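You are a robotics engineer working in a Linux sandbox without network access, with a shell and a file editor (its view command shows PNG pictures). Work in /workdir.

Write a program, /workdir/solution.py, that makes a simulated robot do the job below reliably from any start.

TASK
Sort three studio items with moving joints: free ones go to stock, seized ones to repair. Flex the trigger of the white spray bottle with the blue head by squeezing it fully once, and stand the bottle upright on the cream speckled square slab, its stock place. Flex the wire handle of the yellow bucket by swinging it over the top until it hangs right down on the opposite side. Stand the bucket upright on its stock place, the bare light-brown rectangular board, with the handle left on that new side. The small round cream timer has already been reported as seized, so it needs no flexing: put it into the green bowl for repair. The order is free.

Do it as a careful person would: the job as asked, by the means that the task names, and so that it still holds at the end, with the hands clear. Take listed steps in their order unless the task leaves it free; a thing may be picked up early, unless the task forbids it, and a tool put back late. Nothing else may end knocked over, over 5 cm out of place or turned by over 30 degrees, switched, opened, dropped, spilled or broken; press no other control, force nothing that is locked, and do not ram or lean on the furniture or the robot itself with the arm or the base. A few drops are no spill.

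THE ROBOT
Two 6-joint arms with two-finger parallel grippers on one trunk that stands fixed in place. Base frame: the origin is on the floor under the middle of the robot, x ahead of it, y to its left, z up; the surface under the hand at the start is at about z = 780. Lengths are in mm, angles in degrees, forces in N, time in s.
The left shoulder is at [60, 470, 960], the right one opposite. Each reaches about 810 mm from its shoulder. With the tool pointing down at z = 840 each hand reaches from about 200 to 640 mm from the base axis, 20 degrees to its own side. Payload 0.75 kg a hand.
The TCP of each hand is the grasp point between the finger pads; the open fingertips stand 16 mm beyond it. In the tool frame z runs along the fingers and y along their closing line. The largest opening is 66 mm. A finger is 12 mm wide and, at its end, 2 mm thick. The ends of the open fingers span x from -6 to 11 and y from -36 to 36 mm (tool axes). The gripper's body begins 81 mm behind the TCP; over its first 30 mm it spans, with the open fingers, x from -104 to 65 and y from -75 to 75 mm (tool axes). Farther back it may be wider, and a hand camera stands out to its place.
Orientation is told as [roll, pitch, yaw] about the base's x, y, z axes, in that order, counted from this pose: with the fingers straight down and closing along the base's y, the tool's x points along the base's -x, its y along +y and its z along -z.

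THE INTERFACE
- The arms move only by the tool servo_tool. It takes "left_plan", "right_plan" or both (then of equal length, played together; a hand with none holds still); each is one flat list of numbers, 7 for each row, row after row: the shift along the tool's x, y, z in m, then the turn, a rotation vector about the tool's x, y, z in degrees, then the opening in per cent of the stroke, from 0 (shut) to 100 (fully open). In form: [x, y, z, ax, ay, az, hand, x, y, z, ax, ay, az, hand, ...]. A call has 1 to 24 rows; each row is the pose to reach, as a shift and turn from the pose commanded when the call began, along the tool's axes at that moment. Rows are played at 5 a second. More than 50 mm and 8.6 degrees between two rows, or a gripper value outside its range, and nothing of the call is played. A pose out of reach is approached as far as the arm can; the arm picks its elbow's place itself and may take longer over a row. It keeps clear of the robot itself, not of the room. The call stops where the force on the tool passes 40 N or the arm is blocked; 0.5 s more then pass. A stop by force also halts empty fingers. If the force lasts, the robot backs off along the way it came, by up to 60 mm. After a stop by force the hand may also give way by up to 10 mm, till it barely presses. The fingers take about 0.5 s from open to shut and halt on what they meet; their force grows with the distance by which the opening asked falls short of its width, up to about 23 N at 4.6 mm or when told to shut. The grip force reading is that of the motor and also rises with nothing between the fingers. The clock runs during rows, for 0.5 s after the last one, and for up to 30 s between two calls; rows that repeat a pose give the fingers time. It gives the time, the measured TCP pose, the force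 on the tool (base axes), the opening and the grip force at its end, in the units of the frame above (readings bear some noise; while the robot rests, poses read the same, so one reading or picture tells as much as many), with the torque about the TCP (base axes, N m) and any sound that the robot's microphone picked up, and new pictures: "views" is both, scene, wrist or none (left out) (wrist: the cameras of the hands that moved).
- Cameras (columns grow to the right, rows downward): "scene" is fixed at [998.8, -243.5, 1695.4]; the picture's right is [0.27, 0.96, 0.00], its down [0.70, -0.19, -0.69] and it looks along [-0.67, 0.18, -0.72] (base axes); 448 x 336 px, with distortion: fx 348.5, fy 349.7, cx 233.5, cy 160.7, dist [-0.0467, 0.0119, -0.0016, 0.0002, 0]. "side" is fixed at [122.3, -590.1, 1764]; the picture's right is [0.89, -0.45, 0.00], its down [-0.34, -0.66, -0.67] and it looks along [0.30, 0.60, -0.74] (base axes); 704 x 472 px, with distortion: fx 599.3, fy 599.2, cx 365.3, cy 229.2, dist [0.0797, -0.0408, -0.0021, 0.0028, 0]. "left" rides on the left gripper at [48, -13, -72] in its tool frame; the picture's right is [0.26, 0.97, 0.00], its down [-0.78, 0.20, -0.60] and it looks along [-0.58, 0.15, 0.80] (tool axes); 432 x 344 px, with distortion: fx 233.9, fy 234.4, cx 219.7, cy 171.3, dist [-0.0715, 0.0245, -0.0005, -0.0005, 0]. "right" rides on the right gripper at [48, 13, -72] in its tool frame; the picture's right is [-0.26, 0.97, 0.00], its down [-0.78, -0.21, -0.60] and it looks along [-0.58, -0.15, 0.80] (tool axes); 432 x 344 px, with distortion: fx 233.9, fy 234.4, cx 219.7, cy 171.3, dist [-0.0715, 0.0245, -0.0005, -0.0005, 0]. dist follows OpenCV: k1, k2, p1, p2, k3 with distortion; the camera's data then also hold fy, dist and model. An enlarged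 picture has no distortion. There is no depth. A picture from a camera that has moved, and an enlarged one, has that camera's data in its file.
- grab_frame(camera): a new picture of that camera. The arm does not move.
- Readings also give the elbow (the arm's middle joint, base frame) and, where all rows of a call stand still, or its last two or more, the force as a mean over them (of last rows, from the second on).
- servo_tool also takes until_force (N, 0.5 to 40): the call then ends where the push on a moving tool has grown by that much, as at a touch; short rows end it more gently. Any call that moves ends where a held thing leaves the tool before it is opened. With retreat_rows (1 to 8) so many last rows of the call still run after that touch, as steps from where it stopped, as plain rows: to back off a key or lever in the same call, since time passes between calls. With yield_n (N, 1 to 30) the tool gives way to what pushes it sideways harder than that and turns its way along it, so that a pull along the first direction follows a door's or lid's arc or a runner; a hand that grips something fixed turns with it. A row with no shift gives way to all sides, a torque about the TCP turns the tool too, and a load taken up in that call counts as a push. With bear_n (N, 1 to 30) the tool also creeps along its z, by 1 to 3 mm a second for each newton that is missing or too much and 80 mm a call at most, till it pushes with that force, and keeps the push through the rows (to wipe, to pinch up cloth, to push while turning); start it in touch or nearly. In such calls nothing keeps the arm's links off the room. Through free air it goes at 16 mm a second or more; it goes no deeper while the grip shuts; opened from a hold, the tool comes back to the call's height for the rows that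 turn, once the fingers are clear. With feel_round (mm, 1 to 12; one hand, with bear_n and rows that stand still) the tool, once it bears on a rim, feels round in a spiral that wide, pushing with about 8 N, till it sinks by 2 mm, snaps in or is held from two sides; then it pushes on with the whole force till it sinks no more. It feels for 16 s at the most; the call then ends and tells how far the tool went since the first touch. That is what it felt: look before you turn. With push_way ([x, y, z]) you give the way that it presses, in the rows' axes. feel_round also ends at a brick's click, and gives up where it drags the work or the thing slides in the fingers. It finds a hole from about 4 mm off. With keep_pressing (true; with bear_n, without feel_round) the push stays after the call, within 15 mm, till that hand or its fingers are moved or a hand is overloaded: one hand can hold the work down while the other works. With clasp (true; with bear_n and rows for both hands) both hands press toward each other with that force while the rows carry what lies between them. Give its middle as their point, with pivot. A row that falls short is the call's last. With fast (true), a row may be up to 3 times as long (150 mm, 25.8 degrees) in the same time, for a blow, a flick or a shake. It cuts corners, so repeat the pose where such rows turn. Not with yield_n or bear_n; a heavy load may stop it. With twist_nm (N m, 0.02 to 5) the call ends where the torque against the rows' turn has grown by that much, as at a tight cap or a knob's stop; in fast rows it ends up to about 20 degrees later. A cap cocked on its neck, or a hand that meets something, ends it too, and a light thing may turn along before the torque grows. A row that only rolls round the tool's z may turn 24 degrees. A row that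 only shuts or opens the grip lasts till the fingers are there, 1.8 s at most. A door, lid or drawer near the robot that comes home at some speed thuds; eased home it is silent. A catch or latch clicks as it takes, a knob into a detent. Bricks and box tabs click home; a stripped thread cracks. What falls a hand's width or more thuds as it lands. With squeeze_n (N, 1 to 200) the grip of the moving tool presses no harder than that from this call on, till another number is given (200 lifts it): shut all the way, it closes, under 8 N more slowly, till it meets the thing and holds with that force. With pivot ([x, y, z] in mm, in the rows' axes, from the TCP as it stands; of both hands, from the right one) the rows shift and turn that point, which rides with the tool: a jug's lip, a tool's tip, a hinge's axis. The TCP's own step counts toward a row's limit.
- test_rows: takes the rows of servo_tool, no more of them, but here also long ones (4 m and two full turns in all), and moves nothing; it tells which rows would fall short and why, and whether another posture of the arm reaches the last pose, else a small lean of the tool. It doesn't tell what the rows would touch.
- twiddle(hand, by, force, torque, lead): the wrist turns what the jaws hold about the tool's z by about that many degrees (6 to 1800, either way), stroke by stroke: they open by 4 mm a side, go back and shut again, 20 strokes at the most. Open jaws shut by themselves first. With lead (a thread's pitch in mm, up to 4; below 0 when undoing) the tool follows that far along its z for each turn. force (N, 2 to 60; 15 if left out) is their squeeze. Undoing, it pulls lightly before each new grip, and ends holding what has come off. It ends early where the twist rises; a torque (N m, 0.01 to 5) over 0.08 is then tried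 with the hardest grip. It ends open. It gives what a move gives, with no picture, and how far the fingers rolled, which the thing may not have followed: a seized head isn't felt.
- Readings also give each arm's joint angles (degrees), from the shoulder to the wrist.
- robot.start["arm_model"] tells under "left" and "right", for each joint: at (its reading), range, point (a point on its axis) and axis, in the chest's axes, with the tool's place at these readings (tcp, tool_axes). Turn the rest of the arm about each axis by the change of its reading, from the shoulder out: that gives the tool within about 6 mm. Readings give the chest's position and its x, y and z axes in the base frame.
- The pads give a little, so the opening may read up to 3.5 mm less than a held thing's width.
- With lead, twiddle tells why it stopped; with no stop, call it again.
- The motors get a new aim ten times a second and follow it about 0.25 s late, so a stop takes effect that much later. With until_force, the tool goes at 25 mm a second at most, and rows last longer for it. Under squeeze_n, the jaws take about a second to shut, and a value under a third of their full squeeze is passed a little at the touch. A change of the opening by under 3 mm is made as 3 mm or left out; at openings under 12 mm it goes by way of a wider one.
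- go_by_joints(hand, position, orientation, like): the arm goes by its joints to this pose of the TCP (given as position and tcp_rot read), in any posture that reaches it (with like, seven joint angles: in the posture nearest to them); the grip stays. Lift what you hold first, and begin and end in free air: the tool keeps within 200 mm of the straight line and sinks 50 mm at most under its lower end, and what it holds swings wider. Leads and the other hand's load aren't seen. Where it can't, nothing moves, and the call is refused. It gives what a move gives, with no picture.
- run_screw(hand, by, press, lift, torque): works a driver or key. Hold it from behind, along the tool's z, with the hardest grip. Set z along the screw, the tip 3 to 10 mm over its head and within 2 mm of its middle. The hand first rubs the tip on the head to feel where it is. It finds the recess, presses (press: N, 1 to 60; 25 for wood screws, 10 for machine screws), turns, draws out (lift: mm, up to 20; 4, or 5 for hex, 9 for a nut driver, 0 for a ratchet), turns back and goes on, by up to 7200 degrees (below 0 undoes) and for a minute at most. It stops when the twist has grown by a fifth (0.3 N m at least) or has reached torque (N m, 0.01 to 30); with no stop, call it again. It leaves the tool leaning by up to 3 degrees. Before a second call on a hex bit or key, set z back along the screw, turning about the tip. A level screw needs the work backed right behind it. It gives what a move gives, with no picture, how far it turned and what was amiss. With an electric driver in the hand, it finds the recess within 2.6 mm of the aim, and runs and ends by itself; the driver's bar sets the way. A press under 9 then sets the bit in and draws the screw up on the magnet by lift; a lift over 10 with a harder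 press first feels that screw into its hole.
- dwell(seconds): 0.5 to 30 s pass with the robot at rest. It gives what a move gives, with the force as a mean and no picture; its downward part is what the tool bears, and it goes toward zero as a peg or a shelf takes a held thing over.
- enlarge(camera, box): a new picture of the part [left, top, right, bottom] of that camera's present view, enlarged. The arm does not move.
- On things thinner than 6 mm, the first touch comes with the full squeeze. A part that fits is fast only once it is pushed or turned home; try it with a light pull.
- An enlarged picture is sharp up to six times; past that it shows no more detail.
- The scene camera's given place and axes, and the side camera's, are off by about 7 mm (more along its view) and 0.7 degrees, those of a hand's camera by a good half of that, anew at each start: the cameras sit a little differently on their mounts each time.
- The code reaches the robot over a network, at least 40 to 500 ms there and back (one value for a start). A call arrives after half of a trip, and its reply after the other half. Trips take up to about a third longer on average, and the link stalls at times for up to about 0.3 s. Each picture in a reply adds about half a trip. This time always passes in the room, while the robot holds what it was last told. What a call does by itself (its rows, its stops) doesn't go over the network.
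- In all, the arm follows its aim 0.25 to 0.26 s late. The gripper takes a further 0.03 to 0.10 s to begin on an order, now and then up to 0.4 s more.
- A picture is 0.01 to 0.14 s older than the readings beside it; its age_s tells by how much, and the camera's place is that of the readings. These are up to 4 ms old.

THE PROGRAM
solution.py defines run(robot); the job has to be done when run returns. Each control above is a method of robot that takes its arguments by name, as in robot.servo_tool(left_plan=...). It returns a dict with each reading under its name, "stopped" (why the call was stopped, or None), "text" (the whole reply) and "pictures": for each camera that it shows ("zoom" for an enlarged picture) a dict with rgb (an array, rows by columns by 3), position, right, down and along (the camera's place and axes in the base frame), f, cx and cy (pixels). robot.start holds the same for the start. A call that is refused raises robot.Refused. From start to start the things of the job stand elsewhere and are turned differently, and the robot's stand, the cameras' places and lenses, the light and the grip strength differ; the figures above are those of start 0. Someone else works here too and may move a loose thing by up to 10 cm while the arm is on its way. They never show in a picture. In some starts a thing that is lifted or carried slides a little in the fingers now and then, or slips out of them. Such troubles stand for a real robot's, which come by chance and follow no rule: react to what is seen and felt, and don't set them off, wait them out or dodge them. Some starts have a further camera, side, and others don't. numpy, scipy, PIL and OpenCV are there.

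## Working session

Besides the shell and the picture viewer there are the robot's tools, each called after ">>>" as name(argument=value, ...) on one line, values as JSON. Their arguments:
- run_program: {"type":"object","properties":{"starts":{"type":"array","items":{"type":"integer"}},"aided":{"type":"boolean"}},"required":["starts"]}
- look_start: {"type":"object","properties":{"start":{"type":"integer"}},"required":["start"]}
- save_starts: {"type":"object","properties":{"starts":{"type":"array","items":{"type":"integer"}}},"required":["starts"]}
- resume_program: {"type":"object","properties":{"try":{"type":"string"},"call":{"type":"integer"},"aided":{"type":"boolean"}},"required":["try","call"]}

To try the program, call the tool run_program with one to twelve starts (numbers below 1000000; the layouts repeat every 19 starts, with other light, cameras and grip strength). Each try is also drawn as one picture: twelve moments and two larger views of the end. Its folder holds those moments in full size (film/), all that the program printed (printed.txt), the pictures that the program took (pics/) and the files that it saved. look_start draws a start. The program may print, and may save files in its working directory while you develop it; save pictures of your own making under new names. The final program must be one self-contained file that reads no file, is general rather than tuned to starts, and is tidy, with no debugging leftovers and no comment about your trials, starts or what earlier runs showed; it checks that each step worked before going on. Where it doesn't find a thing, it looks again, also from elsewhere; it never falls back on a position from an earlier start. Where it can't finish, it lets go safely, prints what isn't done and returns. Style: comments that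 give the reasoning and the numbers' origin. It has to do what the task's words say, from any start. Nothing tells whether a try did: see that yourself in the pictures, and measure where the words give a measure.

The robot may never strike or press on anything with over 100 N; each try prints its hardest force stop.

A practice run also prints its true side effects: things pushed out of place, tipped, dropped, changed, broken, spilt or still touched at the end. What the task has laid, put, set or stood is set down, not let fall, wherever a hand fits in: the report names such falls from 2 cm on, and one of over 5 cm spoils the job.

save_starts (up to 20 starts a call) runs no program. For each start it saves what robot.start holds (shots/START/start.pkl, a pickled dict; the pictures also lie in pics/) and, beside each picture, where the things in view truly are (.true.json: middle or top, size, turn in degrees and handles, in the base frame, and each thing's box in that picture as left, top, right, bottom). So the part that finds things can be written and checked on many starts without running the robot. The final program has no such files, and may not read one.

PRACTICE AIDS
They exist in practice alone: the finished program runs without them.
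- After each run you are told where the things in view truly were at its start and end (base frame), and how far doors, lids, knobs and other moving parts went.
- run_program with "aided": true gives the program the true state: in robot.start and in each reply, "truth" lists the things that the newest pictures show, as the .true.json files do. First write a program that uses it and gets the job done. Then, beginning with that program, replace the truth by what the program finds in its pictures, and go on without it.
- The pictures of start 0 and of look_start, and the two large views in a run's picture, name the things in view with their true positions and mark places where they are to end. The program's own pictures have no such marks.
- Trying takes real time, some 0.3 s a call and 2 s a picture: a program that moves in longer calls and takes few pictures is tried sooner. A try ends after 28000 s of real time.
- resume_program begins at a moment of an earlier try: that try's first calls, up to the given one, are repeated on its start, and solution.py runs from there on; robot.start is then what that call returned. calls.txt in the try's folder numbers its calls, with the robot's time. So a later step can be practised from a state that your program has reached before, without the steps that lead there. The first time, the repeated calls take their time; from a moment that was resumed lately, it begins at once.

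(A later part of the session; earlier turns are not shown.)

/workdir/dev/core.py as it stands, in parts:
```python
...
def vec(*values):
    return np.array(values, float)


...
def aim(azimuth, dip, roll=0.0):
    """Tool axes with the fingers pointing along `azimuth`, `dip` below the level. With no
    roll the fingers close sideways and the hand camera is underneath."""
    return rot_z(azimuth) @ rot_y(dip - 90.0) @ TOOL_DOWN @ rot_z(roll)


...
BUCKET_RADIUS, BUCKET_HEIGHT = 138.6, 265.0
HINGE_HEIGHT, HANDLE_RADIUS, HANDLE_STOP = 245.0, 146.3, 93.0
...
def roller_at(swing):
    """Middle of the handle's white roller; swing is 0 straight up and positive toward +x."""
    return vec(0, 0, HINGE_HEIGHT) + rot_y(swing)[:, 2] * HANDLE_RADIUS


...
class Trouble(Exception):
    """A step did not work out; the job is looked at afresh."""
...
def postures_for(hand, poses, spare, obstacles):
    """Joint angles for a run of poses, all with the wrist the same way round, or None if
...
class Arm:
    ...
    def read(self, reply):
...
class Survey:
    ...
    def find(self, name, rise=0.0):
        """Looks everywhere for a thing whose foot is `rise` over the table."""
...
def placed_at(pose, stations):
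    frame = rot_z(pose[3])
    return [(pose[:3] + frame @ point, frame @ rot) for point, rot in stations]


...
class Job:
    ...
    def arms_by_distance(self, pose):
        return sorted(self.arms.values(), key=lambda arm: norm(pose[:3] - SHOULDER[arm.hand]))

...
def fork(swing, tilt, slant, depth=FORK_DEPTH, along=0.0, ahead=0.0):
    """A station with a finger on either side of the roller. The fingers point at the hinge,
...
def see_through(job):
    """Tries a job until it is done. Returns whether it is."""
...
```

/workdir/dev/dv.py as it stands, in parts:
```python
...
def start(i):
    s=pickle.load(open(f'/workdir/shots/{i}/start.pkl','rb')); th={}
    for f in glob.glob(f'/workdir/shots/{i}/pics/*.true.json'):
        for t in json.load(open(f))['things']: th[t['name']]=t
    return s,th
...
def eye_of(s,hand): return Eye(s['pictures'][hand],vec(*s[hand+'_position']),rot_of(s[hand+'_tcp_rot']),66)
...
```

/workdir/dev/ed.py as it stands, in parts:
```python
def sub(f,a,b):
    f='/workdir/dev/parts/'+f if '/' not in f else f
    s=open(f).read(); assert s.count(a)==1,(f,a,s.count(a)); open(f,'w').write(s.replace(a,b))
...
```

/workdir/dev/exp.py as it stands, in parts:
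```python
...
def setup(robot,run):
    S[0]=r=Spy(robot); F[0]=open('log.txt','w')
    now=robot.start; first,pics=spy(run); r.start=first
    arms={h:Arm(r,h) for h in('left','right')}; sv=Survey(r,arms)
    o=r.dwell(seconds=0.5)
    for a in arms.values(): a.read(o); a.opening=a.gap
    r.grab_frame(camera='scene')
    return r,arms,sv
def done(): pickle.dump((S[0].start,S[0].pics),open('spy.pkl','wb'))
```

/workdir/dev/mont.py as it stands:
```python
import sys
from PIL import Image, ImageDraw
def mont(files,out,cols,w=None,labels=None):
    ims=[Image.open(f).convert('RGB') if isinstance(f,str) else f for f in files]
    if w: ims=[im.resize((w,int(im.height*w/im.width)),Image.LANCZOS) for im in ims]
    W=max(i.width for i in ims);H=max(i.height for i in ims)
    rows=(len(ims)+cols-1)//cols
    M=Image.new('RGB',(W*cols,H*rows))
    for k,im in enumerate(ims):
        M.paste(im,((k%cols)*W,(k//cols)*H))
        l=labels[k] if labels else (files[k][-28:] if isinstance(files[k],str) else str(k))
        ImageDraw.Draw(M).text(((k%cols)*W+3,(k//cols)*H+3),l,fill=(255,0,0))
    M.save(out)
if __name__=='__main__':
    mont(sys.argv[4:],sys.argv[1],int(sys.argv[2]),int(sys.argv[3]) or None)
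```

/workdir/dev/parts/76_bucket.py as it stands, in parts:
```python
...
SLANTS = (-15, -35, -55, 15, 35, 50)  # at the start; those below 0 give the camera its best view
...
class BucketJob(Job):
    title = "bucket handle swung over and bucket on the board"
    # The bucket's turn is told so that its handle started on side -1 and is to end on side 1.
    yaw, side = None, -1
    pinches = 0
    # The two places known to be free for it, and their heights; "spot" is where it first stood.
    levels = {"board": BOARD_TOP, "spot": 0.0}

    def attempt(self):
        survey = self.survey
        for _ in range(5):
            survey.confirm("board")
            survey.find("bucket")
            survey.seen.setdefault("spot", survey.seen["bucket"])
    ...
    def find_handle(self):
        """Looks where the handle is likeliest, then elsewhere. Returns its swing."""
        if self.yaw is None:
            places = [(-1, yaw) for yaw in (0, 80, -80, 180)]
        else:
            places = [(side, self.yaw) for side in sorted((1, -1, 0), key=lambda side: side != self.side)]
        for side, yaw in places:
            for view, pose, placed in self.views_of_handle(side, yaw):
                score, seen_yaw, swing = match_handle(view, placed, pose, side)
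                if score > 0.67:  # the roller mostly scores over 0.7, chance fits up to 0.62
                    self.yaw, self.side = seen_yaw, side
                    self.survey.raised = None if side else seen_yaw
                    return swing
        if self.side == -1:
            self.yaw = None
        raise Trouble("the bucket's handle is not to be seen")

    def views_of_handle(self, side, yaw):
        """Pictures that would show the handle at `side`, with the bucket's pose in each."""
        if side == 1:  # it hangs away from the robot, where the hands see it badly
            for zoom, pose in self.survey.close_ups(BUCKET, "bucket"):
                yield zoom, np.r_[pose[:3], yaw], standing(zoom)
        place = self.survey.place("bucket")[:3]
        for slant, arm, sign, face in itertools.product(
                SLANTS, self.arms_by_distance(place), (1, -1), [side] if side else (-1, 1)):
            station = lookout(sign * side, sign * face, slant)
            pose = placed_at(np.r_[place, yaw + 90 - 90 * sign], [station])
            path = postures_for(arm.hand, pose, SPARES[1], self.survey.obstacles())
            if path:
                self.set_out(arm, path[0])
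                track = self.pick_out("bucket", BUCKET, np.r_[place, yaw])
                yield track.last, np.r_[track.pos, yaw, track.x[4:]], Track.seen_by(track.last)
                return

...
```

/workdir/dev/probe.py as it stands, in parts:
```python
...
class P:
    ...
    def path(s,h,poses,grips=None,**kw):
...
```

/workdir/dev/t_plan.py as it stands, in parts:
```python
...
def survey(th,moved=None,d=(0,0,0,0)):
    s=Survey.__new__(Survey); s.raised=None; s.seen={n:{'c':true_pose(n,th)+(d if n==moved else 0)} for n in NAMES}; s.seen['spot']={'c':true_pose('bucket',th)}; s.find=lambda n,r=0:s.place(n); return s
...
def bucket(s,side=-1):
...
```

```bash
cd /workdir/dev; cat harness.py exp.py x1.py stub.py dv.py build.sh; cat parts/90_run.py
```

```text
"dev wrapper: logs what core does, with truth when aided"
import sys,os,traceback; sys.path.insert(0,'/workdir/dev')
import core
from dv import *
class Spy:
    def __init__(s,robot):
        s._r=robot; s.start=robot.start; s.Refused=robot.Refused; s.th={t['name']:t for t in robot.start.get('truth',[]) or []}; s.last=robot.start; s.n=0; s.time=robot.start['time']; s.pics=[]; s.prev={}
    def __getattr__(s,name):
        f=getattr(s._r,name)
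        def call(**kw):
            o=f(**kw); s.n+=1
            for t in o.get('truth',[]) or []: s.th[t['name']]=t
            if 'time' in o and 'left_position' in o: s.last=o
            if 'time' in o: s.time=o['time']
            if o.get('pictures'): s.pics.append((s.n,name,kw if name!='servo_tool' else {},o['pictures'],dict(s.th))); s.changes()
            if o.get('stopped'): log('STOP',o['stopped'][:110])
            if o.get('sound'): log('SOUND',o['sound'])
            return o
        return call
    def changes(s):
        for k,n in list(NAMES.items())+[('handle','reclaim bucket handle'),('trigger','trigger of the water sprayer')]:
            t=s.th.get(n)
            if t is None: continue
            v=vec(t['now']) if k in('handle','trigger') else vec(*t['centre'],t['yaw'],t.get('tilt',0))
            if k in s.prev and np.abs(v-s.prev[k]).max()>1.5: log('  TRUE',k,v); s.prev[k]=v
            s.prev.setdefault(k,v)
S=[None]; F=[None]; V=[]
def log(*a): print('%d %.0fs'%(S[0].n,S[0].time),*a,file=F[0],flush=True)
def wrapm(cls,name,after):
    f=getattr(cls,name)
    def g(self,*a,**k):
        r=f(self,*a,**k)
        try: after(self,r,*a,**k)
        except Exception as e: log('LOGERR',name,repr(e))
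        return r
    setattr(cls,name,g)
def name_of(shape): return next((k for k,v in THINGS.items() if v is shape),'bucket+h')
def upd(t,r,view,reach):
    log('  track',name_of(t.shape),r,t.x,'sup %.2f'%t.support); overlay(view,[(t.shape,Track.seen_by(view)(t.x))],1).save('v%03d.jpg'%S[0].n)
wrapm(Track,'update',upd)
def sighted(s,r,cam,shape,*a):
    T=true_pose(name_of(shape),S[0].th)
    log('  sight',cam,name_of(shape),'%.2f'%r[0],r[1],'' if T is None or r[1] is None else 'err %s'%(r[1]-T)[:2])
wrapm(Survey,'sight',sighted)
def st(a): return 'p %s q %s gap %.1f grip %.1f F %s'%(a.pos,a.q.round(),a.gap,a.grip,a.force)
def fing(a,r,*x,**k):
    log('fingers',a.hand,x,k,st(a))
    if S[0].th and TRUTH[0]: S[0].grab_frame(camera=a.hand)
TRUTH=[True]; NOSIDE=[4]
wrapm(Arm,'fingers',fing)
wrapm(Arm,'travel',lambda a,r,*x,**k:log('travel',a.hand,st(a)))
def sd(j,r,level,*a):
    log('set_down level %.1f'%level,st(j.arm))
    if S[0].th: S[0].grab_frame(camera='scene')
wrapm(Job,'set_down',sd)
wrapm(Survey,'confirm',lambda s,r,n:log('confirm',n,r))
def pk(j,r,*a):
    log('picked',a,st(j.arm))
    if S[0].th: S[0].grab_frame(camera='scene')
wrapm(Job,'pick_up',pk)
wrapm(Job,'close_in',lambda j,r,track,name,stations,*a:log('close_in',name,'err',rot_z(-track.yaw)@(j.arm.pos-track.to_hand(*stations[-1])[0])))
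wrapm(core,'match_handle',lambda v,r,placed,pose,side:(log('match_handle',side,pose[3],np.array(r).round(2).tolist()),overlay(v,[(bucket_with_handle(r[2]),placed(np.r_[pose[:3],r[1],pose[4:]]))],1).save('v%03d.jpg'%S[0].n)))
wrapm(BucketJob,'swing_plan',lambda j,r,*a:log('plan',r and (r[0].hand,r[2:])))
wrapm(BucketJob,'rim_plan',lambda j,r,*a:log('rim_plan',r[0].hand,r[1:3],r[4:]))
_fit=core.fit; _sw=core.sweep; last={}
def fit2(view,shape,placed,start,mean,*a):
    r=_fit(view,shape,placed,start,mean,*a); last[shape]=(placed(r[0]),r[0],r[2],np.array(mean))
    return r
def sw2(view,shape,*a):
    r=_sw(view,shape,*a)
    if shape is ROLLER: last['m']=max(last.get('m',0),r.max())
    return r
core.fit=fit2; core.sweep=sw2
def fol(t,r,view,swing,**k):
    R,B=last[ROLLER],last[BUCKET]; d=(rot_z(t.yaw)@rot_y(swing)).T@(R[1]-R[3])[:3]
    log('  follow %.0f: roller %.2f+%.2f d %s sw %.1f rim %.2f d %s -> %s'%(swing,last.pop('m',0),R[2],d[1:],R[1][7],B[2],(B[1]-B[3])[:3],t.x))
    overlay(view,[(ROLLER,R[0]),(BUCKET,B[0])],1).save('v%03d.jpg'%S[0].n)
wrapm(HandleTrack,'follow',fol)
wrapm(Survey,'hanging',lambda s,r,*a:log('hanging',None if r is None else r.ravel()))
def _print(*a): log('PRINT',*a); print(*a)
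core.print=_print
def run(robot):
    S[0]=Spy(robot); F[0]=open('log.txt','w')
    if NOSIDE[0] and int(robot.start['pictures']['scene']['position'][0]*10)%NOSIDE[0]==0:
        S[0].start=dict(robot.start,pictures={k:v for k,v in robot.start['pictures'].items() if k!='side'}); print('(no side camera)')
    try: core.run(S[0])
    except Exception: log(traceback.format_exc()); print(traceback.format_exc()[-400:])
    finally: pickle.dump((robot.start,S[0].pics),open('spy.pkl','wb'))
def gi(view,r,eye,station): log('  grip',None if r is None else '%s %s'%(r[0]-station[0],rotvec_of(station[1].T@r[1])))
wrapm(core,'grip_in',gi)
def _print(*a):
    log('PRINT',*a); print(*a)
    e=sys.exc_info()[1]
    if e is not None and not isinstance(e,Trouble): log(traceback.format_exc()); print('UNEXPECTED',traceback.format_exc()[-300:])
core.print=_print
"helpers for experiments from a resumed moment"
import sys; sys.path.insert(0,'/workdir/dev')
import harness,core
from harness import *
def setup(robot,run):
    S[0]=r=Spy(robot); F[0]=open('log.txt','w')
    now=robot.start; first,pics=spy(run); r.start=first
    arms={h:Arm(r,h) for h in('left','right')}; sv=Survey(r,arms)
    o=r.dwell(seconds=0.5)
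    for a in arms.values(): a.read(o); a.opening=a.gap
    r.grab_frame(camera='scene')
    return r,arms,sv
def done(): pickle.dump((S[0].start,S[0].pics),open('spy.pkl','wb'))
import sys; sys.path.insert(0,'/workdir/dev')
from exp import *
def run(robot):
    r,arms,sv=setup(robot,'035_start314'); a=arms['left']; a.opening=0; a.side=vec(0,1,0,0,0,0)
    def show(tag):
        o=r.grab_frame(camera='scene'); q=r.last
        th={t['name']:t for t in o['truth']}
        print(tag,[(n[:4],th[n]['centre'],th[n]['yaw'],th[n].get('tilt')) for n in('water sprayer','kiln shelf') if n in th])
        return th['water sprayer']
    job=BottleJob(arms,sv); job.arm=a; p,R=a.pos,a.rot
    # the spot is given for the bottle's middle when upright; it is tipped back by 5 degrees each time
    for dx,dy in ((-25,0),(-25,25),(0,-30),(0,30),(25,-25),(25,0),(-12,0),(0,0)):
        a.move(a.pos+(0,0,22),a.rot,8,within=3)
        a.move(p+(dx-9,dy+6,22),R,8,within=2)
        job.set_down(p[2]); t0=show(('down',dx,dy))
        p1=a.pos
        a.fingers(44); t=show('   open')
        if t['tilt']>8: break
        axis=vec(*t['centre'][:2],0)+rot_z(t['yaw'])[:,0]*13
        was=vec(*t0['centre'][:2],0)+rot_z(t0['yaw'])[:,0]*13
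        R5=turn(5.0*R[:,1]*np.sign(R[1,1]))@R
        a.move(p1+(axis-was)*146/102,R5,5,within=1.5); a.fingers(0)
import sys; sys.path.insert(0,'/workdir/dev')
from harness import run
from core import *
import json,pickle,glob,time
from PIL import Image
from mont import mont
np.set_printoptions(precision=1,suppress=True,linewidth=170)
NAMES={'timer':'kitchen timer','bowl':'scrap bowl','slab':'kiln shelf','board':'spare board','bottle':'water sprayer','bucket':'reclaim bucket'}
SHAPES={'timer':TIMER,'bowl':BOWL,'slab':SLAB,'board':BOARD,'bottle':BOTTLE,'bucket':BUCKET}
def true_pose(name,th):
    t=th.get(NAMES[name])
    if t is None: return None
    c=vec(*t['centre'][:2],t['foot_top_z'][0]); yaw=t['yaw']
    if name=='bottle': yaw+=180; c-=rot_z(yaw)[:,0]*13
    if name in('board','bucket'): yaw+=90
    return vec(*c,wrap(yaw))
def start(i):
    s=pickle.load(open(f'/workdir/shots/{i}/start.pkl','rb')); th={}
    for f in glob.glob(f'/workdir/shots/{i}/pics/*.true.json'):
        for t in json.load(open(f))['things']: th[t['name']]=t
    return s,th
def loadpic(path):
    p=json.load(open(path.replace('.png','.json'))); p['rgb']=np.array(Image.open(path).convert('RGB')); return p
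def overlay(view,items,scale=2,crop=None):
    im=cv2.resize(view.rgb.clip(0,255).astype(np.uint8),None,fx=scale,fy=scale,interpolation=cv2.INTER_CUBIC); allp=[]
    for shape,(rot,shift) in items:
        pts,n,names=outline(view,shape,rot,shift,200*len(shape.parts)**.5); uv=view.pixels(pts@rot.T+shift); allp.append(uv)
        for u in uv:
            if np.abs(u).max()<3000: cv2.circle(im,tuple(int(round(scale*(v+.5)-.5)) for v in u),1,(255,0,0),-1)
    im=Image.fromarray(im)
    if crop:
        uv=np.concatenate(allp); ins=np.all((uv>0)&(uv<view.size),1); uv=uv[ins] if ins.sum()>3 else np.array([[0,0],view.size]); c=(uv.min(0)+uv.max(0))/2*scale; h=max(np.ptp(uv,axis=0).max()*scale*.6,40); im=im.crop(tuple(int(v) for v in(c[0]-h,c[1]-h,c[0]+h,c[1]+h))).resize((crop,crop))
    return im
def rot_of(rpy): return Rotation.from_euler('xyz',rpy,degrees=True).as_matrix()@TOOL_DOWN
def eye_of(s,hand): return Eye(s['pictures'][hand],vec(*s[hand+'_position']),rot_of(s[hand+'_tcp_rot']),66)
def spy(run):
    d=sorted(glob.glob(f'/workdir/runs/{run}*'))[0]; return pickle.load(open(d+'/spy.pkl','rb'))
cat /workdir/dev/parts/*.py > /workdir/dev/core.py
# ----------------------------------------------------------------------------------------


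def see_through(job):
    """Tries a job until it is done. Returns whether it is."""
    for _ in range(8):
        try:
            job.attempt()
            return True
        except Exception as trouble:  # whatever it was, no hand may be left holding on
            print(f"{job.title}: {trouble}; looking again")
        for _ in range(3):
            try:
                job.recover()
                break
            except Exception as trouble:
                print(f"{job.title}: {trouble}")
    return False


def run(robot):
    arms = {hand: Arm(robot, hand) for hand in ("left", "right")}
    survey = Survey(robot, arms)
    for name in THINGS:
        try:
            survey.find(name)
        except Trouble as trouble:
            print(trouble)
    # The bucket comes last: on the board it would stand in the way to the other two.
    for kind in (TimerJob, BottleJob, BucketJob):
        print("done:" if see_through(kind(arms, survey)) else "NOT done:", kind.title)
```

```bash
cd /workdir/dev; cat > t_look.py <<'E'
from dv import *
rng=np.random.default_rng(0)
def look(side,tilt,slant): return fork(side*HANDLE_STOP,tilt,slant,-125*np.cos(np.radians(slant)))
lay=[(480,-240),(480,-390),(430,-240),(480,-290),(530,-340),(430,-190)]
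from collections import Counter
res={}
for tilts in[(60,),(60,35),(60,35,10),(60,35,10,-10)]:
    cnt=[];miss=[]
    rng=np.random.default_rng(0)
    for k in range(300):
        b=vec(*lay[k%6],780); s=rng.uniform(0,1)*(k%2)
        p=b+s*vec(-80,260,0)+np.r_[rng.uniform(-40,40,2),0]; yaw=rng.uniform(-45,30)
        obs=[(*p[:2],HANDLE_RADIUS+5,780+BUCKET_HEIGHT),(b[0]+70,b[1]+510,60,990)]
        n=0
        for tilt,slant,hand,sign in itertools.product(tilts,(-15,-35,-55,15,35,55),('left','right'),(1,-1)):
            pose=placed_at(np.r_[p,yaw+90-90*sign],[look(sign,sign*tilt,slant)])
            n+=bool(postures_for(hand,pose,7,obs))
        cnt.append(n)
        if n==0: miss.append((*p[:2].round(),round(yaw)))
    print(tilts,np.percentile(cnt,[0,5,25,50]),len(miss),[tuple(int(v) for v in m) for m in miss[:8]])
E
python3 t_look.py; grep -h "match_handle 0" ../runs/*/log.txt | awk '{print $5}' | tr -d '[,' | sort -n | tr '\n' ' '; grep -l "match_handle 0 .* \[0\.[789]" ../runs/*/log.txt
```

```text
(60,) [0. 0. 0. 0.] 215 [(448, -170, 10), (533, -356, -13), (398, -169, 4), (471, -200, 29), (437, -197, -16), (448, -238, -22), (472, -129, -18), (516, -332, -20)]
(60, 35) [0. 0. 0. 0.] 181 [(448, -170, 10), (533, -356, -13), (398, -169, 4), (471, -200, 29), (472, -129, -18), (516, -332, -20), (430, -110, 2), (507, -217, -27)]
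(60, 35, 10) [0. 0. 0. 2.] 127 [(448, -170, 10), (533, -356, -13), (471, -200, 29), (516, -332, -20), (430, -110, 2), (544, -364, 26), (516, -240, -13), (430, -238, 14)]
(60, 35, 10, -10) [0.  0.  1.8 6. ] 74 [(448, -170, 10), (533, -356, -13), (544, -364, 26), (430, -238, 14), (548, -306, 28), (518, -209, 17), (433, -245, 25), (513, -277, 17)]
-33.38309022250799 -22.827116360678716 -21.0364475918648 -20.018383112630204 -15.567630573133144 -2.0579940056294532 -2.0 -2.0 -1.1990749463080732 0.4815790041568846 0.5328297479309896 0.5328297479309896 0.5328297479309896 0.5328297479309896 0.5328297479309896 0.5328297479309896 0.5328297479309896 2.5732325176304016 16.172883639321284 ../runs/035_start307/log.txt
../runs/035_start318/log.txt
```

```bash
cd /workdir/dev; cat > t_look.py <<'E'
from dv import *
s,_=start(1020); eyes={h:eye_of(s,h) for h in('left','right')}
def facing(eye,target,az,dip,roll,d=230):
    cam=aim(az,dip,roll); rot=cam@eye.rot.T
    return target-d*cam[:,2]-rot@eye.pos,rot
lay=[(480,-240),(480,-390),(430,-240),(480,-290),(530,-340),(430,-190)]
from collections import Counter
for ways in[[(90,45),(-90,45)],[(90,45),(-90,45),(0,80)],[(70,50),(-70,50),(0,70)],[(90,35),(-90,35),(60,65),(-60,65)]]:
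  for d in(230,300):
    cnt=[];miss=[];use=Counter()
    rng=np.random.default_rng(0)
    for k in range(200):
        b=vec(*lay[k%6],780); s=rng.uniform(0,1)*(k%2)
        p=b+s*vec(-80,260,0)+np.r_[rng.uniform(-40,40,2),0]; yaw=rng.uniform(-45,30)
        obs=[(*p[:2],HANDLE_RADIUS+5,780+BUCKET_HEIGHT),(b[0]+70,b[1]+510,60,990)]
        n=0
        for (az,dip),hand in itertools.product(ways,('left','right')):
            for roll in range(0,360,30):
                pose=placed_at(np.r_[p,yaw],[facing(eyes[hand],roller_at(93),az,dip,roll,d)])
                if postures_for(hand,pose,7,obs): n+=1; use[az,dip,hand]+=1; break
        cnt.append(n)
        if n==0: miss.append((*p[:2].round(),round(yaw)))
    print(ways,d,np.percentile(cnt,[0,5,25,50]),len(miss),[tuple(int(v) for v in m) for m in miss[:6]],dict(use))
E
python3 t_look.py; grep "match_handle 0 " ../runs/035_start3{07,18}/log.txt
```

```text
[(90, 45), (-90, 45)] 230 [0. 1. 1. 1.] 9 [(548, -306, 28), (518, -209, 17), (513, -277, 17), (556, -337, 16), (533, -326, 12), (502, -323, 18)] {(90, 45, 'right'): 182, (-90, 45, 'left'): 51, (-90, 45, 'right'): 11}
[(90, 45), (-90, 45)] 300 [0. 0. 1. 1.] 19 [(544, -364, 26), (548, -306, 28), (518, -209, 17), (513, -277, 17), (524, -341, 28), (503, -348, 23)] {(90, 45, 'right'): 166, (-90, 45, 'left'): 55, (-90, 45, 'right'): 1}
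[(90, 45), (-90, 45), (0, 80)] 230 [0. 1. 2. 2.] 2 [(518, -209, 17), (569, -346, 18)] {(90, 45, 'right'): 182, (0, 80, 'right'): 188, (-90, 45, 'left'): 51, (-90, 45, 'right'): 11, (0, 80, 'left'): 6}
[(90, 45), (-90, 45), (0, 80)] 300 [0. 0. 1. 2.] 13 [(544, -364, 26), (548, -306, 28), (518, -209, 17), (513, -277, 17), (524, -341, 28), (553, -373, -2)] {(90, 45, 'right'): 166, (0, 80, 'right'): 112, (-90, 45, 'left'): 55, (0, 80, 'left'): 1, (-90, 45, 'right'): 1}
[(70, 50), (-70, 50), (0, 70)] 230 [2. 2. 2. 3.] 0 [] {(70, 50, 'right'): 199, (0, 70, 'right'): 198, (-70, 50, 'left'): 61, (-70, 50, 'right'): 62, (70, 50, 'left'): 1, (0, 70, 'left'): 11}
[(70, 50), (-70, 50), (0, 70)] 300 [1. 2. 2. 2.] 0 [] {(70, 50, 'right'): 195, (0, 70, 'right'): 189, (-70, 50, 'left'): 69, (-70, 50, 'right'): 30, (0, 70, 'left'): 9}
[(90, 35), (-90, 35), (60, 65), (-60, 65)] 230 [1. 2. 2. 3.] 0 [] {(90, 35, 'right'): 186, (60, 65, 'right'): 200, (-60, 65, 'right'): 115, (-90, 35, 'left'): 69, (-90, 35, 'right'): 12, (-60, 65, 'left'): 24, (60, 65, 'left'): 1}
[(90, 35), (-90, 35), (60, 65), (-60, 65)] 300 [0. 2. 2. 2.] 2 [(556, -337, 16), (569, -346, 18)] {(90, 35, 'right'): 171, (60, 65, 'right'): 194, (-90, 35, 'left'): 79, (-60, 65, 'right'): 40, (-60, 65, 'left'): 22, (-90, 35, 'right'): 1}
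../runs/035_start307/log.txt:250 299s match_handle 0 -15.567630573133144 [0.87, -0.57, 4.0]
../runs/035_start318/log.txt:272 308s match_handle 0 -33.38309022250799 [0.79, 8.62, 4.0]
../runs/035_start318/log.txt:360 403s match_handle 0 -22.827116360678716 [0.84, 16.17, 0.0]
../runs/035_start318/log.txt:391 437s match_handle 0 16.172883639321284 [0.85, 37.17, 8.0]
../runs/035_start318/log.txt:484 532s match_handle 0 -20.018383112630204 [0.82, 36.98, -8.0]
../runs/035_start318/log.txt:580 630s match_handle 0 -21.0364475918648 [0.84, 32.96, 4.0]
```

```bash
cd /workdir/dev; cat ed.py; cat > e1.py <<'E'
from ed import *
sub('76_bucket.py','''                if score > 0.67:  # the roller mostly scores over 0.7, chance fits up to 0.62
                    self.yaw, self.side = seen_yaw, side
                    self.survey.raised = None if side else seen_yaw
                    return swing
        if self.side == -1:
            self.yaw = None
        raise Trouble("the bucket's handle is not to be seen")
''','''                if score > 0.72:  # in a hand's view the roller scores over 0.78, chance fits up to 0.66
                    self.yaw, self.side = seen_yaw, side
                    self.survey.raised = None if side else seen_yaw
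                    return swing
        self.slants = np.roll(self.slants, -1)  # the next search looks from elsewhere
        if self.side == -1:
            self.yaw = None
            raise Trouble("the bucket's handle is not to be seen")
        # It has been raised, and is neither up nor back: so it hangs behind the bucket.
        self.side, self.survey.raised = 1, None
        return HANDLE_STOP
''')
sub('76_bucket.py','''                SLANTS, self.arms_by_distance(place), (1, -1), [side] if side else (-1, 1)):''','''                self.slants, self.arms_by_distance(place), (1, -1), [side] if side else (-1, 1)):''')
sub('76_bucket.py','''    pinches = 0
''','''    pinches, slants = 0, SLANTS
''')
E
PYTHONPATH=. python3 e1.py; sh build.sh
cat > x2.py <<'E'
import sys; sys.path.insert(0,'/workdir/dev')
from exp import *
def run(robot):
    r,arms,sv=setup(robot,'071_start314')
    for n in('bowl','timer','slab','bottle','board','bucket'):
        try: sv.find(n)
        except Trouble as e: print(e)
    job=BucketJob(arms,sv); job.side=0; job.yaw=0.5; sv.raised=0.5
    print(see_through(job)); done()
E
cp x2.py ../solution.py
```

```text
def sub(f,a,b):
    f='/workdir/dev/parts/'+f if '/' not in f else f
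    s=open(f).read(); assert s.count(a)==1,(f,a,s.count(a)); open(f,'w').write(s.replace(a,b))
def cut(f,a,b,new):
    "replace from the start of a up to the start of b"
    f='/workdir/dev/parts/'+f if '/' not in f else f
    s=open(f).read(); assert s.count(a)==1,(f,a,s.count(a)); i=s.index(a); j=s.index(b,i+1) if b else len(s); open(f,'w').write(s[:i]+new+s[j:])
```

>>> resume_program(try="071_start314", call=241, aided=true)

```text
start 314: the program ran to its end; ended at 395 s after 122 calls; force stops 0; side effects: none; picture: runs/072_start314/film.png
truly, at the start (base frame, mm): kitchen timer middle [373.0, 285.0, 797.0], turned 162.0 degrees; scrap bowl middle [339.0, 500.0, 806.0], turned -101.0 degrees; reclaim bucket handle middle [297.0, -240.0, 1018.0], turned to 93.0 degrees (shut 93.0, open -93.0); trigger of the water sprayer middle [520.0, 92.0, 939.0], turned to -0.0 degrees (shut 0.0, open 22.0); water sprayer middle [520.0, 63.0, 882.0], turned -90.0 degrees; kiln shelf middle [527.0, 269.0, 785.0], turned 94.0 degrees; reclaim bucket middle [430.0, -240.0, 912.0], turned -90.0 degrees; spare board middle [350.0, 20.0, 783.0], turned -90.0 degrees; dial middle [373.0, 285.0, 828.0], turned to 0.0 degrees (shut 0.0, open 355.0); pat of clay middle [553.0, -496.0, 800.0], turned -2.0 degrees; pat of clay middle [553.0, -400.0, 800.0], turned -90.0 degrees
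truly, at the end (base frame, mm): kitchen timer middle [340.0, 502.0, 804.0], turned -164.0 degrees; scrap bowl middle [339.0, 500.0, 806.0], turned -101.0 degrees; reclaim bucket handle middle [476.0, 2.0, 1025.0], turned to -93.0 degrees (shut 93.0, open -93.0); trigger of the water sprayer middle [502.0, 293.0, 949.0], turned to -0.0 degrees (shut 0.0, open 22.0); water sprayer middle [500.0, 263.0, 892.0], turned -95.0 degrees; kiln shelf middle [527.0, 269.0, 785.0], turned 94.0 degrees; reclaim bucket middle [343.0, 10.0, 919.0], turned -93.0 degrees; spare board middle [350.0, 20.0, 783.0], turned -90.0 degrees; dial middle [340.0, 502.0, 835.0], turned to 0.0 degrees (shut 0.0, open 355.0); pat of clay middle [553.0, -496.0, 800.0], turned -2.0 degrees; pat of clay middle [553.0, -400.0, 800.0], turned -90.0 degrees
truly, parts that move: reclaim bucket handle turns from 93 (shut) to -93 (open) degrees: 93 at the start, -93 to 93 on the way, -93 at the end; trigger of the water sprayer turns from 0 (shut) to 22 (open) degrees: -0 at the start, -0 to 22 on the way, -0 at the end; dial turns from 0 (shut) to 355 (open) degrees: 0 at the start, 0 to 0 on the way, 0 at the end
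True
```

```bash
cd /workdir; grep -v "sight" runs/072_start314/log.txt | cut -c1-220; grep -n "start [0-9]*" /dev/null; sed -n 1,400p dev/parts/72_timer.py dev/parts/74_bottle.py
```

```text
32 267s confirm board True
37 289s travel right p [ 289.7 -193.3 1238.8] q [ 79.  -3.  79. -63. 102. -19.] gap 66.0 grip 0.1 F [ -0.6 -13.7 -11.4]
38 289s   track bucket True [ 429.  -233.6  783.7    0.5    0.3    1.    -0.1] sup 0.52
38 289s match_handle 0 0.5 [0.62, 3.5, -8.0]
40 289s match_handle 1 0.5 [0.41, 45.5, 93.0]
42 289s match_handle 1 0.5 [0, 0, 0]
43 293s travel right p [ 156.5 -195.4 1085.4] q [102.  -3. 109. -53. 106.  20.] gap 66.0 grip 0.0 F [0.9 2.5 5.8]
44 293s   track bucket True [ 419.9 -221.3  785.9    0.5    0.2    1.9   -0.9] sup 0.75
44 293s match_handle -1 0.5 [0.39, -59.5, -93.0]
44 293s rim_plan right (array([ 51.8,  -8.7,  80.7,  -5.4, 103.8, 139.8]), array([ 414.5, -233.9,  780.1,    0.5])) ('board', 0)
46 301s travel right p [ 265.9 -236.9 1157.9] q [ 52.  -9.  82.  -5. 103. 140.] gap 66.0 grip 0.1 F [-7.3 -8.5 -8.3]
47 301s   track bucket True [ 422.6 -225.2  779.9    0.5   -0.     0.1   -0.1] sup 0.52
49 303s   track bucket True [ 420.9 -222.3  781.4    0.5    0.3    0.5   -0.1] sup 0.59
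51 305s   track bucket True [ 422.3 -221.7  781.5    0.5    0.5    0.1   -0.1] sup 0.62
51 305s close_in bucket err [ 0.9 -1.4 -1. ]
53 305s confirm bucket True
55 305s confirm board True
57 311s fingers right (0,) {} p [ 292.5 -223.1 1015.3] q [ 50.  -6. 106.  -6.  76. 140.] gap 5.8 grip 20.1 F [-2.2 -0.3  4.1]
60 314s picked ('rim', 6.5, np.float64(43.878887473826126)) p [ 292.6 -222.  1057.2] q [ 50.  -6.  98.  -6.  84. 139.] gap 5.0 grip 19.7 F [ 6.4  7.6 -3.4]
61 314s   TRUE bucket [ 404. -226.  941.  -91.    8.]
67 326s   TRUE bucket [342.  10. 952. -92.   5.]
68 326s confirm board True
72 326s hanging [-13.3  -4.4   0.    1.4   4.7   0. ]
75 331s   TRUE bucket [343.  18. 959. -92.   0.]
76 331s confirm board True
80 331s hanging [-3.7  0.2  0.  -0.7  1.4  0. ]
84 338s   TRUE bucket [344.  16. 961. -92.   2.]
85 338s confirm board True
89 338s hanging [ 1.9 -0.3  0.  -0.1 -0.4  0. ]
91 345s STOP stopped in row 18 (right hand): the force on the tool changed by as much as was asked; the commanded pose now 
92 346s STOP stopped in row 3 (right hand): the force on the tool changed by as much as was asked; the commanded pose now l
93 347s set_down level 1024.4 p [ 212.5   21.2 1017.2] q [ 79.  30.  57. -18.  90. 169.] gap 5.0 grip 19.8 F [-1.5 -6.1 -7.8]
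94 347s   TRUE bucket [340.   9. 922. -93.   1.]
95 349s fingers right (66.0,) {} p [ 213.6   21.4 1017.7] q [ 79.  30.  57. -18.  90. 169.] gap 66.0 grip 0.1 F [ 1.3  5.2 -1.1]
96 349s   TRUE bucket [343.  10. 919. -93.   0.]
99 359s travel right p [ 299.3 -469.9 1155.5] q [  0. -20.  92.   0. 108.   0.] gap 66.0 grip 0.0 F [11.6  1.7  9.2]
101 359s confirm board True
111 359s match_handle 1 0.5 [0.42, -56.5, 93.0]
113 359s match_handle 1 0.5 [0.47, 42.5, 93.0]
115 373s travel right p [  96.9  -94.1 1080.8] q [ 112.  -12.  122.  -72.   66. -150.] gap 66.0 grip 0.1 F [1.4 1.7 5.4]
116 373s   track bucket True [345.2  17.7 793.9   0.4   1.4   3.   -0.2] sup 0.67
116 373s match_handle -1 0.5 [0.14, -23.5, -93.0]
119 388s travel right p [ 239.8  -87.9 1232. ] q [ 82. -16.  97. -49.  53. 164.] gap 66.0 grip 0.0 F [-0.5 -3.1  1.6]
120 388s   track bucket True [344.4  13.8 787.3   0.6   3.2   3.3  -0.2] sup 0.79
120 388s match_handle 0 0.5 [0.62, 9.5, 8.0]
122 394s travel right p [ 299.2 -469.  1157.3] q [  0. -19.  91.  -0. 109.   0.] gap 66.0 grip 0.1 F [ 3.1  1.4 -8.4]
# ----------------------------------------------------------------------------------------
# The timer: taken from above by its body, below the seized dial
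# ----------------------------------------------------------------------------------------

TIMER_GRIP = 36.0  # TCP over its foot: the fingertips then close 20 mm above that
OVER_BOWL = TIMER_GRIP + BOWL_HEIGHT + 36  # clears the rim even if it slides to the fingertips


def from_above(*points):
    return [(vec(*point), aim(0, 90)) for point in points]


class TimerJob(Job):
    title = "timer into the bowl"
    # The camera looks ahead of the fingers, so the first looks are taken from behind.
    approach = from_above((-70, 0, 220), (-30, 0, 145), (0, 0, 105), (0, 0, 86))
    entry = from_above((0, 0, 66), (0, 0, TIMER_GRIP))
    delivery = from_above((12, 0, OVER_BOWL), (0, 0, OVER_BOWL - 10), (0, 0, TIMER_GRIP + BOWL_FLOOR))

    def heading_at(self, arm, name, stations, obstacles, spare):
        """The thing's pose with a turn that suits the gripper, and the first posture."""
        place = self.survey.place(name)
        for twist in (0, 25, -25, 50, -50, 80, -80):
            pose = np.r_[place[:3], heading(place[:3] - SHOULDER[arm.hand]) + twist]
            path = postures_for(arm.hand, placed_at(pose, stations), spare, obstacles)
            if path:
                return pose, path[0]
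        return None

    def plan(self):
        for spare, arm in itertools.product(SPARES, self.arms_by_distance(self.survey.place("timer"))):
            pick = self.heading_at(arm, "timer", self.approach + self.entry,
                                   self.survey.obstacles(but="timer"), spare)
            drop = self.heading_at(arm, "bowl", self.delivery[:2], self.survey.obstacles(), spare)
            if pick and drop:
                return arm, *pick, drop[0]
        raise Trouble("no arm reaches both timer and bowl")

    def attempt(self):
        self.survey.confirm("bowl")
        self.survey.find("timer")
        if norm(self.survey.way("timer", "bowl")) < BOWL_RADIUS - TIMER_RADIUS:
            return
        arm, timer, posture, bowl = self.plan()
        self.set_out(arm, posture)
        track = self.pick_out("timer", TIMER, timer)
        # The timer is only 4 mm narrower than the open fingers.
        self.close_in(track, "timer", self.approach[1:], 1.0)
        arm.move(*track.to_hand(*self.entry[0]), step=8, within=1.2)
        self.watch(track, "timer", 8)
        arm.move(*track.to_hand(*self.entry[1]), step=8)
        self.pick_up("timer", 2 * TIMER_RADIUS, OVER_BOWL - TIMER_GRIP)
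        goal = self.deliver(track, bowl[3])
        self.let_go(STROKE)
        self.check(goal)
        self.withdraw()

    def deliver(self, timer, yaw):
        held = (TIMER, TOOL_DOWN, vec(0, 0, TIMER_GRIP))
        for _ in range(3):
            bowl = Track(BOWL, np.r_[timer.pos + self.survey.way("timer", "bowl"), yaw])
            bowl.x[4:] = timer.x[4:]
            self.carry(*bowl.to_hand(*self.delivery[0]))
            seen = bowl.update(self.arm.look(held), 36)
            if seen:
                self.carry(*bowl.to_hand(*self.delivery[1]))
            # The timer hides most of the bowl now; failing a last look, the fixed cameras vouch.
            if (seen and bowl.update(self.arm.look(held), 12)) or (self.survey.confirm("bowl") and seen):
                self.carry(*bowl.to_hand(*self.delivery[1]))
                self.set_down(bowl.to_hand(*self.delivery[2])[0][2])
                return bowl
        raise Trouble("the hand camera does not find the bowl")

    def check(self, bowl):
        self.arm.move(*bowl.to_hand(*from_above((0, 0, OVER_BOWL))[0]), step=12)
        self.arm.move(*bowl.to_hand(*self.approach[0]))
        timer = Track(TIMER, bowl.x[:4] + (0, 0, BOWL_FLOOR, 0))
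        timer.x[4:] = bowl.x[4:]
        view = self.arm.look()
        if not (bowl.update(view, 30) and timer.update(view, 30)
                and norm((timer.pos - bowl.pos)[:2]) < BOWL_RADIUS - TIMER_RADIUS):
            raise Trouble("the timer is not seen in the bowl")
        self.survey.seen.pop("timer")


# ----------------------------------------------------------------------------------------
# The spray bottle: squeezed from the side where it stands, then carried by its neck
# ----------------------------------------------------------------------------------------

NECK_HEIGHT, NECK_WIDTH, NECK_OPENING = 146.0, 30.0, 44.0
# From the collar's back to the trigger is 64 mm at rest and about 52 mm at its stop.
SQUEEZED_GAP = (46.0, 55.0)
SQUEEZE_X = 16.2  # midway between the two
# Of its foot over the table. That clears the slab; and should it slip, the table catches it
# before its head comes down on the sloping fingers, 30 mm under it, which would tip it.
BOTTLE_LIFT = 26.0
# The slab's far side lies on a sheet of paper, and springs under a landing foot. So the bottle
# is stood this much nearer the robot than the middle, which leaves it 28 mm to the edge.
SLAB_NEARER = 28.0


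def from_side(azimuth, x, steps):
    """Stations for (distance of the fingertips from the point x, height) pairs. The slight
    dip keeps the wrist up; the camera is underneath and sees head and trigger from below."""
    rot = aim(azimuth, 6)
    return [(vec(x, 0, z) - (16 + away) * rot[:, 2] * (1, 1, 0), rot) for away, z in steps]


def squeeze_stations(azimuth, height=163.5):
    """One finger passes behind the collar, the other before the trigger: high up, where they
    have 4 mm of play. Then they sink, to press the trigger with a longer lever; under 161 mm
    its slanting end would wedge the bottle fast between the open fingers."""
    return (from_side(azimuth, 14.7, [(110, 178), (60, 174), (30, 173), (16, 172.5), (7, 172.5), (-10, 170.5)])
            + from_side(azimuth, SQUEEZE_X, [(-10, height)]))


def neck_stations(azimuth):
    return from_side(azimuth, 0, [(110, 165), (60, 152), (24, NECK_HEIGHT), (-12, NECK_HEIGHT)])


def grip_in(view, eye, station):
    """The station at which the fingers hold the bottle that they took at `station`, for it may
    slide down and tip about their closing line; None if it isn't made out."""
    point, rot = station

    def placed(x):
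        axes = eye.rot.T @ turn(x[3:]) @ rot.T
        return axes, eye.rot.T @ (x[:3] - eye.pos) - axes @ point

    found, moves = [], np.mgrid[-8:35:1.0, -1:2, -12:13:1.5].reshape(3, -1).T
    for tilt in range(-12, 25, 4):
        score = sweep(view, HELD_BOTTLE, *placed(vec(0, 0, 0, 0, tilt, 0)), moves @ eye.rot, 1.5)
        x, _, support = fit(view, HELD_BOTTLE, placed, np.r_[moves[np.argmax(score)], 0, tilt, 0],
                            np.zeros(6), np.diag([15, 2, 8, 6, 12, 3]) ** 2, 3)
        found.append((score.max() + support, x))
    quality, x = max(found, key=lambda item: item[0])
    rot = rot @ turn([0, *x[4:]]).T  # its turn about its own axis doesn't matter
    return (point - rot @ x[:3], rot) if quality > 0.7 else None


class BottleJob(Job):
    title = "spray bottle flexed and on the slab"
    flexed, squeezes = False, 0

    def squeeze_plan(self, pose):
        obstacles = self.survey.obstacles(but="bottle")
        for spare, arm, azimuth in itertools.product(SPARES[:2], self.arms_by_distance(pose),
                                                     (-88, 88, -82, 82, -94, 94)):
            path = postures_for(arm.hand, placed_at(pose, squeeze_stations(azimuth)), spare, obstacles)
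            if path:
                return arm, azimuth, path[0]
        return None

    def carry_plans(self, pose, goal):
        """Ways to take the bottle by its neck, from any side but the trigger's, to a point."""
        obstacles = self.survey.obstacles(but="bottle")
        if room_around(np.linspace(pose[:3], goal, 12), obstacles) < 45:
            return
        for spare, arm, azimuth in itertools.product(SPARES[:2], self.arms_by_distance(goal),
                                                     (-88, 88, -100, 100, -65, 65, -35, 35, 0)):
            stations = neck_stations(azimuth)
            pick = placed_at(pose, stations)
            if not postures_for(arm.hand, pick, spare, obstacles):
                continue
            for twist in (0, 20, -20, 40, -40, 60, -60):
                end = np.r_[goal, pose[3] + twist]
                way = [placed_at(p, stations)[-1] for p in between(pose, end)]
                path = postures_for(arm.hand, pick + way + placed_at(end, stations[::-1]), spare, obstacles)
                if path:
                    yield arm, azimuth, path[0], end

    def relay_plan(self, pose, will_do):
        """A carry to a place on the bare board from where the next step can be done."""
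        self.survey.confirm("board")
        board = self.survey.place("board")
        for x, y in ((40, 60), (0, 0), (-40, 60), (40, -60), (-40, -60)):
            spot = board[:3] + rot_z(wrap(2 * board[3]) / 2) @ (x, y, BOARD_TOP)
            for plan in itertools.islice(self.carry_plans(pose, spot), 12):
                if will_do(plan[-1]):
                    return plan
        raise Trouble("no arm can get at the bottle")

    def attempt(self):
        for _ in range(5):
            self.survey.confirm("slab")
            slab = self.survey.place("slab")
            spot = slab[:3] + rot_z(heading(slab)) @ (-SLAB_NEARER, 0, SLAB_TOP)
            pose = self.survey.find("bottle")
            if norm(self.survey.way("bottle", "slab")) < 90:
                pose = self.survey.find("bottle", SLAB_TOP)
            # Its foot is 34 mm in radius, and the slab reaches 90 mm from its middle.
            if self.flexed and abs(self.survey.way("bottle", "slab") @ rot_z(slab[3])).max() < 50:
                return
            if not self.flexed:
                plan = self.squeeze_plan(pose)
                if plan:
                    self.squeeze(pose, *plan)
                else:
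                    self.move(pose, "board", *self.relay_plan(pose, self.squeeze_plan))
            else:
                def to_slab(start):
                    return next(self.carry_plans(start, spot), None)
                plan = to_slab(pose)
                if plan:
                    self.move(pose, "slab", *plan)
                else:
                    self.move(pose, "board", *self.relay_plan(pose, to_slab))
            self.withdraw()
        raise Trouble("the bottle is not on the slab")

    def squeeze(self, pose, arm, azimuth, posture):
        stations = squeeze_stations(azimuth, 163.5 - 2.5 * min(self.squeezes, 2))
        self.set_out(arm, posture)
        track = self.pick_out("bottle", BOTTLE, pose)
        self.close_in(track, "bottle", stations[1:-2], 1.0)
        for station in stations[-2:]:
            arm.move(*track.to_hand(*station), step=4, within=1.5)
        # The trigger's spring yields 0.3 mm for each newton; at its stop only the pads give,
        # by a tenth of a millimetre at most.
        self.squeezes += 1
        arm.fingers(0, squeeze=15)
        gap, force = arm.gap, arm.grip
        arm.fingers(0)
        self.flexed = (SQUEEZED_GAP[0] < arm.gap < SQUEEZED_GAP[1]
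                       and gap - arm.gap < max(1.0, 0.2 * (arm.grip - force)))
        self.let_go(STROKE)
        self.back_out(track, azimuth, stations[-1])
        if not self.flexed:
            raise Trouble("the trigger did not go to its stop")

    def back_out(self, track, azimuth, squeezed_at):
        """The release has centred the bottle between the fingers, wherever they have given way
        to. They rise till the trigger has play, but stay 6 mm clear of the head. A touch of
        0.2 N would drag the bottle over, so if it follows them, they take it back and try
        again a little to one side."""
        arm, stood = self.arm, track.x.copy()
        stood[:2] += (arm.pos - track.to_hand(*squeezed_at)[0])[:2]
        for aside, height in ((0.5, 168.5), (-2, 167), (3, 167), (-5, 167), (6, 167)):
            places = []
            for station in from_side(azimuth, SQUEEZE_X + aside, [(-10, height), (14, height)]):
                track.x = stood
                arm.move(*track.to_hand(*station), step=4, within=1.5)
                track.cov = track.cov + np.diag([3, 3, 2, 3, 0, 0, 0]) ** 2
                seen = track.update(arm.look(), 24)
                places.append(track.pos)
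            if seen and norm(places[1] - places[0]) < 13:
                return
        raise Trouble("the bottle clings to the fingers")

    def move(self, pose, onto, arm, azimuth, posture, end):
        stations = neck_stations(azimuth)
        self.set_out(arm, posture, NECK_OPENING)
        track = self.pick_out("bottle", BOTTLE, pose)
        self.close_in(track, "bottle", stations[1:-1], 2.0)
        arm.move(*track.to_hand(*stations[-1]), step=8, within=2)
        start, lift = track.x[:4].copy(), BOTTLE_LIFT - (pose[2] - TABLE_Z)
        self.pick_up("bottle", NECK_WIDTH, lift)
        track.x[2] += lift
        grip = self.keep_upright(track, start, stations[-1], stations[-1])
        beside = (end[:3] - self.survey.place(onto)[:3]) * (1, 1, 0)
        for _ in range(3):  # the goal may be moved while the bottle is on its way
            goal = start + np.r_[self.survey.way("bottle", onto) + beside + lift * UP, end[3] - pose[3]]
            for stop in between(track.x[:4], goal, int(norm((goal - track.x[:4])[:2]) / 90) + 2)[1:]:
                track.x[:4] = stop
                self.carry(*track.to_hand(*grip))
                grip = self.keep_upright(track, start, stations[-1], grip)
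            if self.survey.confirm(onto):
                break
        self.set_down(track.to_hand(*grip)[0][2] - lift + end[2] - pose[2])
        arm.ease(beyond=1.0)  # pressed down, it leans back by a degree or two, and would rock
        self.let_go(NECK_OPENING)
        self.survey.seen["bottle"] = {"hand": end}

    def keep_upright(self, track, start, station, grip):
        """If the bottle has shifted in the fingers (by more than a picture errs), the hand brings
        it back upright and to its height. Returns the grip as it then is."""
        arm = self.arm
        for _ in range(3):
            seen = grip_in(arm.look(), arm.eye, station)
            if seen is None or (norm(seen[0] - grip[0]) < 5 and norm(rotvec_of(seen[1] @ grip[1].T)) < 3):
                break
            grip = seen
            self.origin = (*track.to_hand(*grip, start), arm.gap, self.origin[3])
            self.carry(*track.to_hand(*grip), step=6)
        return grip
```

```bash
cd /workdir/dev; cat parts/00_head.py; head -3 parts/90_run.py; python3 - <<'E'
import ast,collections
src=open('core.py').read(); t=ast.parse(src)
st=collections.Counter(); ld=collections.Counter()
for n in ast.walk(t):
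    if isinstance(n,ast.Name): (st if isinstance(n.ctx,ast.Store) else ld)[n.id]+=1
    elif isinstance(n,ast.Attribute): (st if isinstance(n.ctx,ast.Store) else ld)['.'+n.attr]+=1
    elif isinstance(n,(ast.FunctionDef,ast.ClassDef)): st[n.name]+=1
print([k for k in st if not ld[k] and not ld['.'+k] and not ld[k.lstrip('.')]])
print([k for k in st if k[0]=='.' and not ld[k]])
for f in ast.walk(t):
    if isinstance(f,ast.FunctionDef):
        names=[n for n in ast.walk(f) if isinstance(n,ast.Name)]
        loads={n.id for n in names if isinstance(n.ctx,ast.Load)}
        un={n.id for n in names if isinstance(n.ctx,ast.Store)}|{a.arg for a in f.args.args}
        un-=loads|{'_','self'}
        if un: print(f.name,un)
print(max(len(l) for l in src.split('\n')),len(src.split('\n')))
E
awk 'length>110{print FILENAME": "FNR": "length}' parts/*.py
```

```text
"""Sorts three studio items: the seized timer goes into the bowl, the spray bottle is squeezed
once and stood on the slab, and the bucket is stood on the board with its handle swung over.

The fixed cameras tell roughly where things are. The hands truly lie up to 40 mm and 6 degrees
from their readings, so every grip is guided by the hand's own camera, look by look. Each step
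is checked by the fingers' gap or by a picture; if it fails, the hand puts back what it holds,
clears away, and the job is taken up again from what the cameras then show.
"""

# ----------------------------------------------------------------------------------------


['run', '__init__', 'TRIGGER_PIVOT', 'TRIGGER_STROKE', '_']
['.force']
111 1758
parts/74_bottle.py: 28: 111
```

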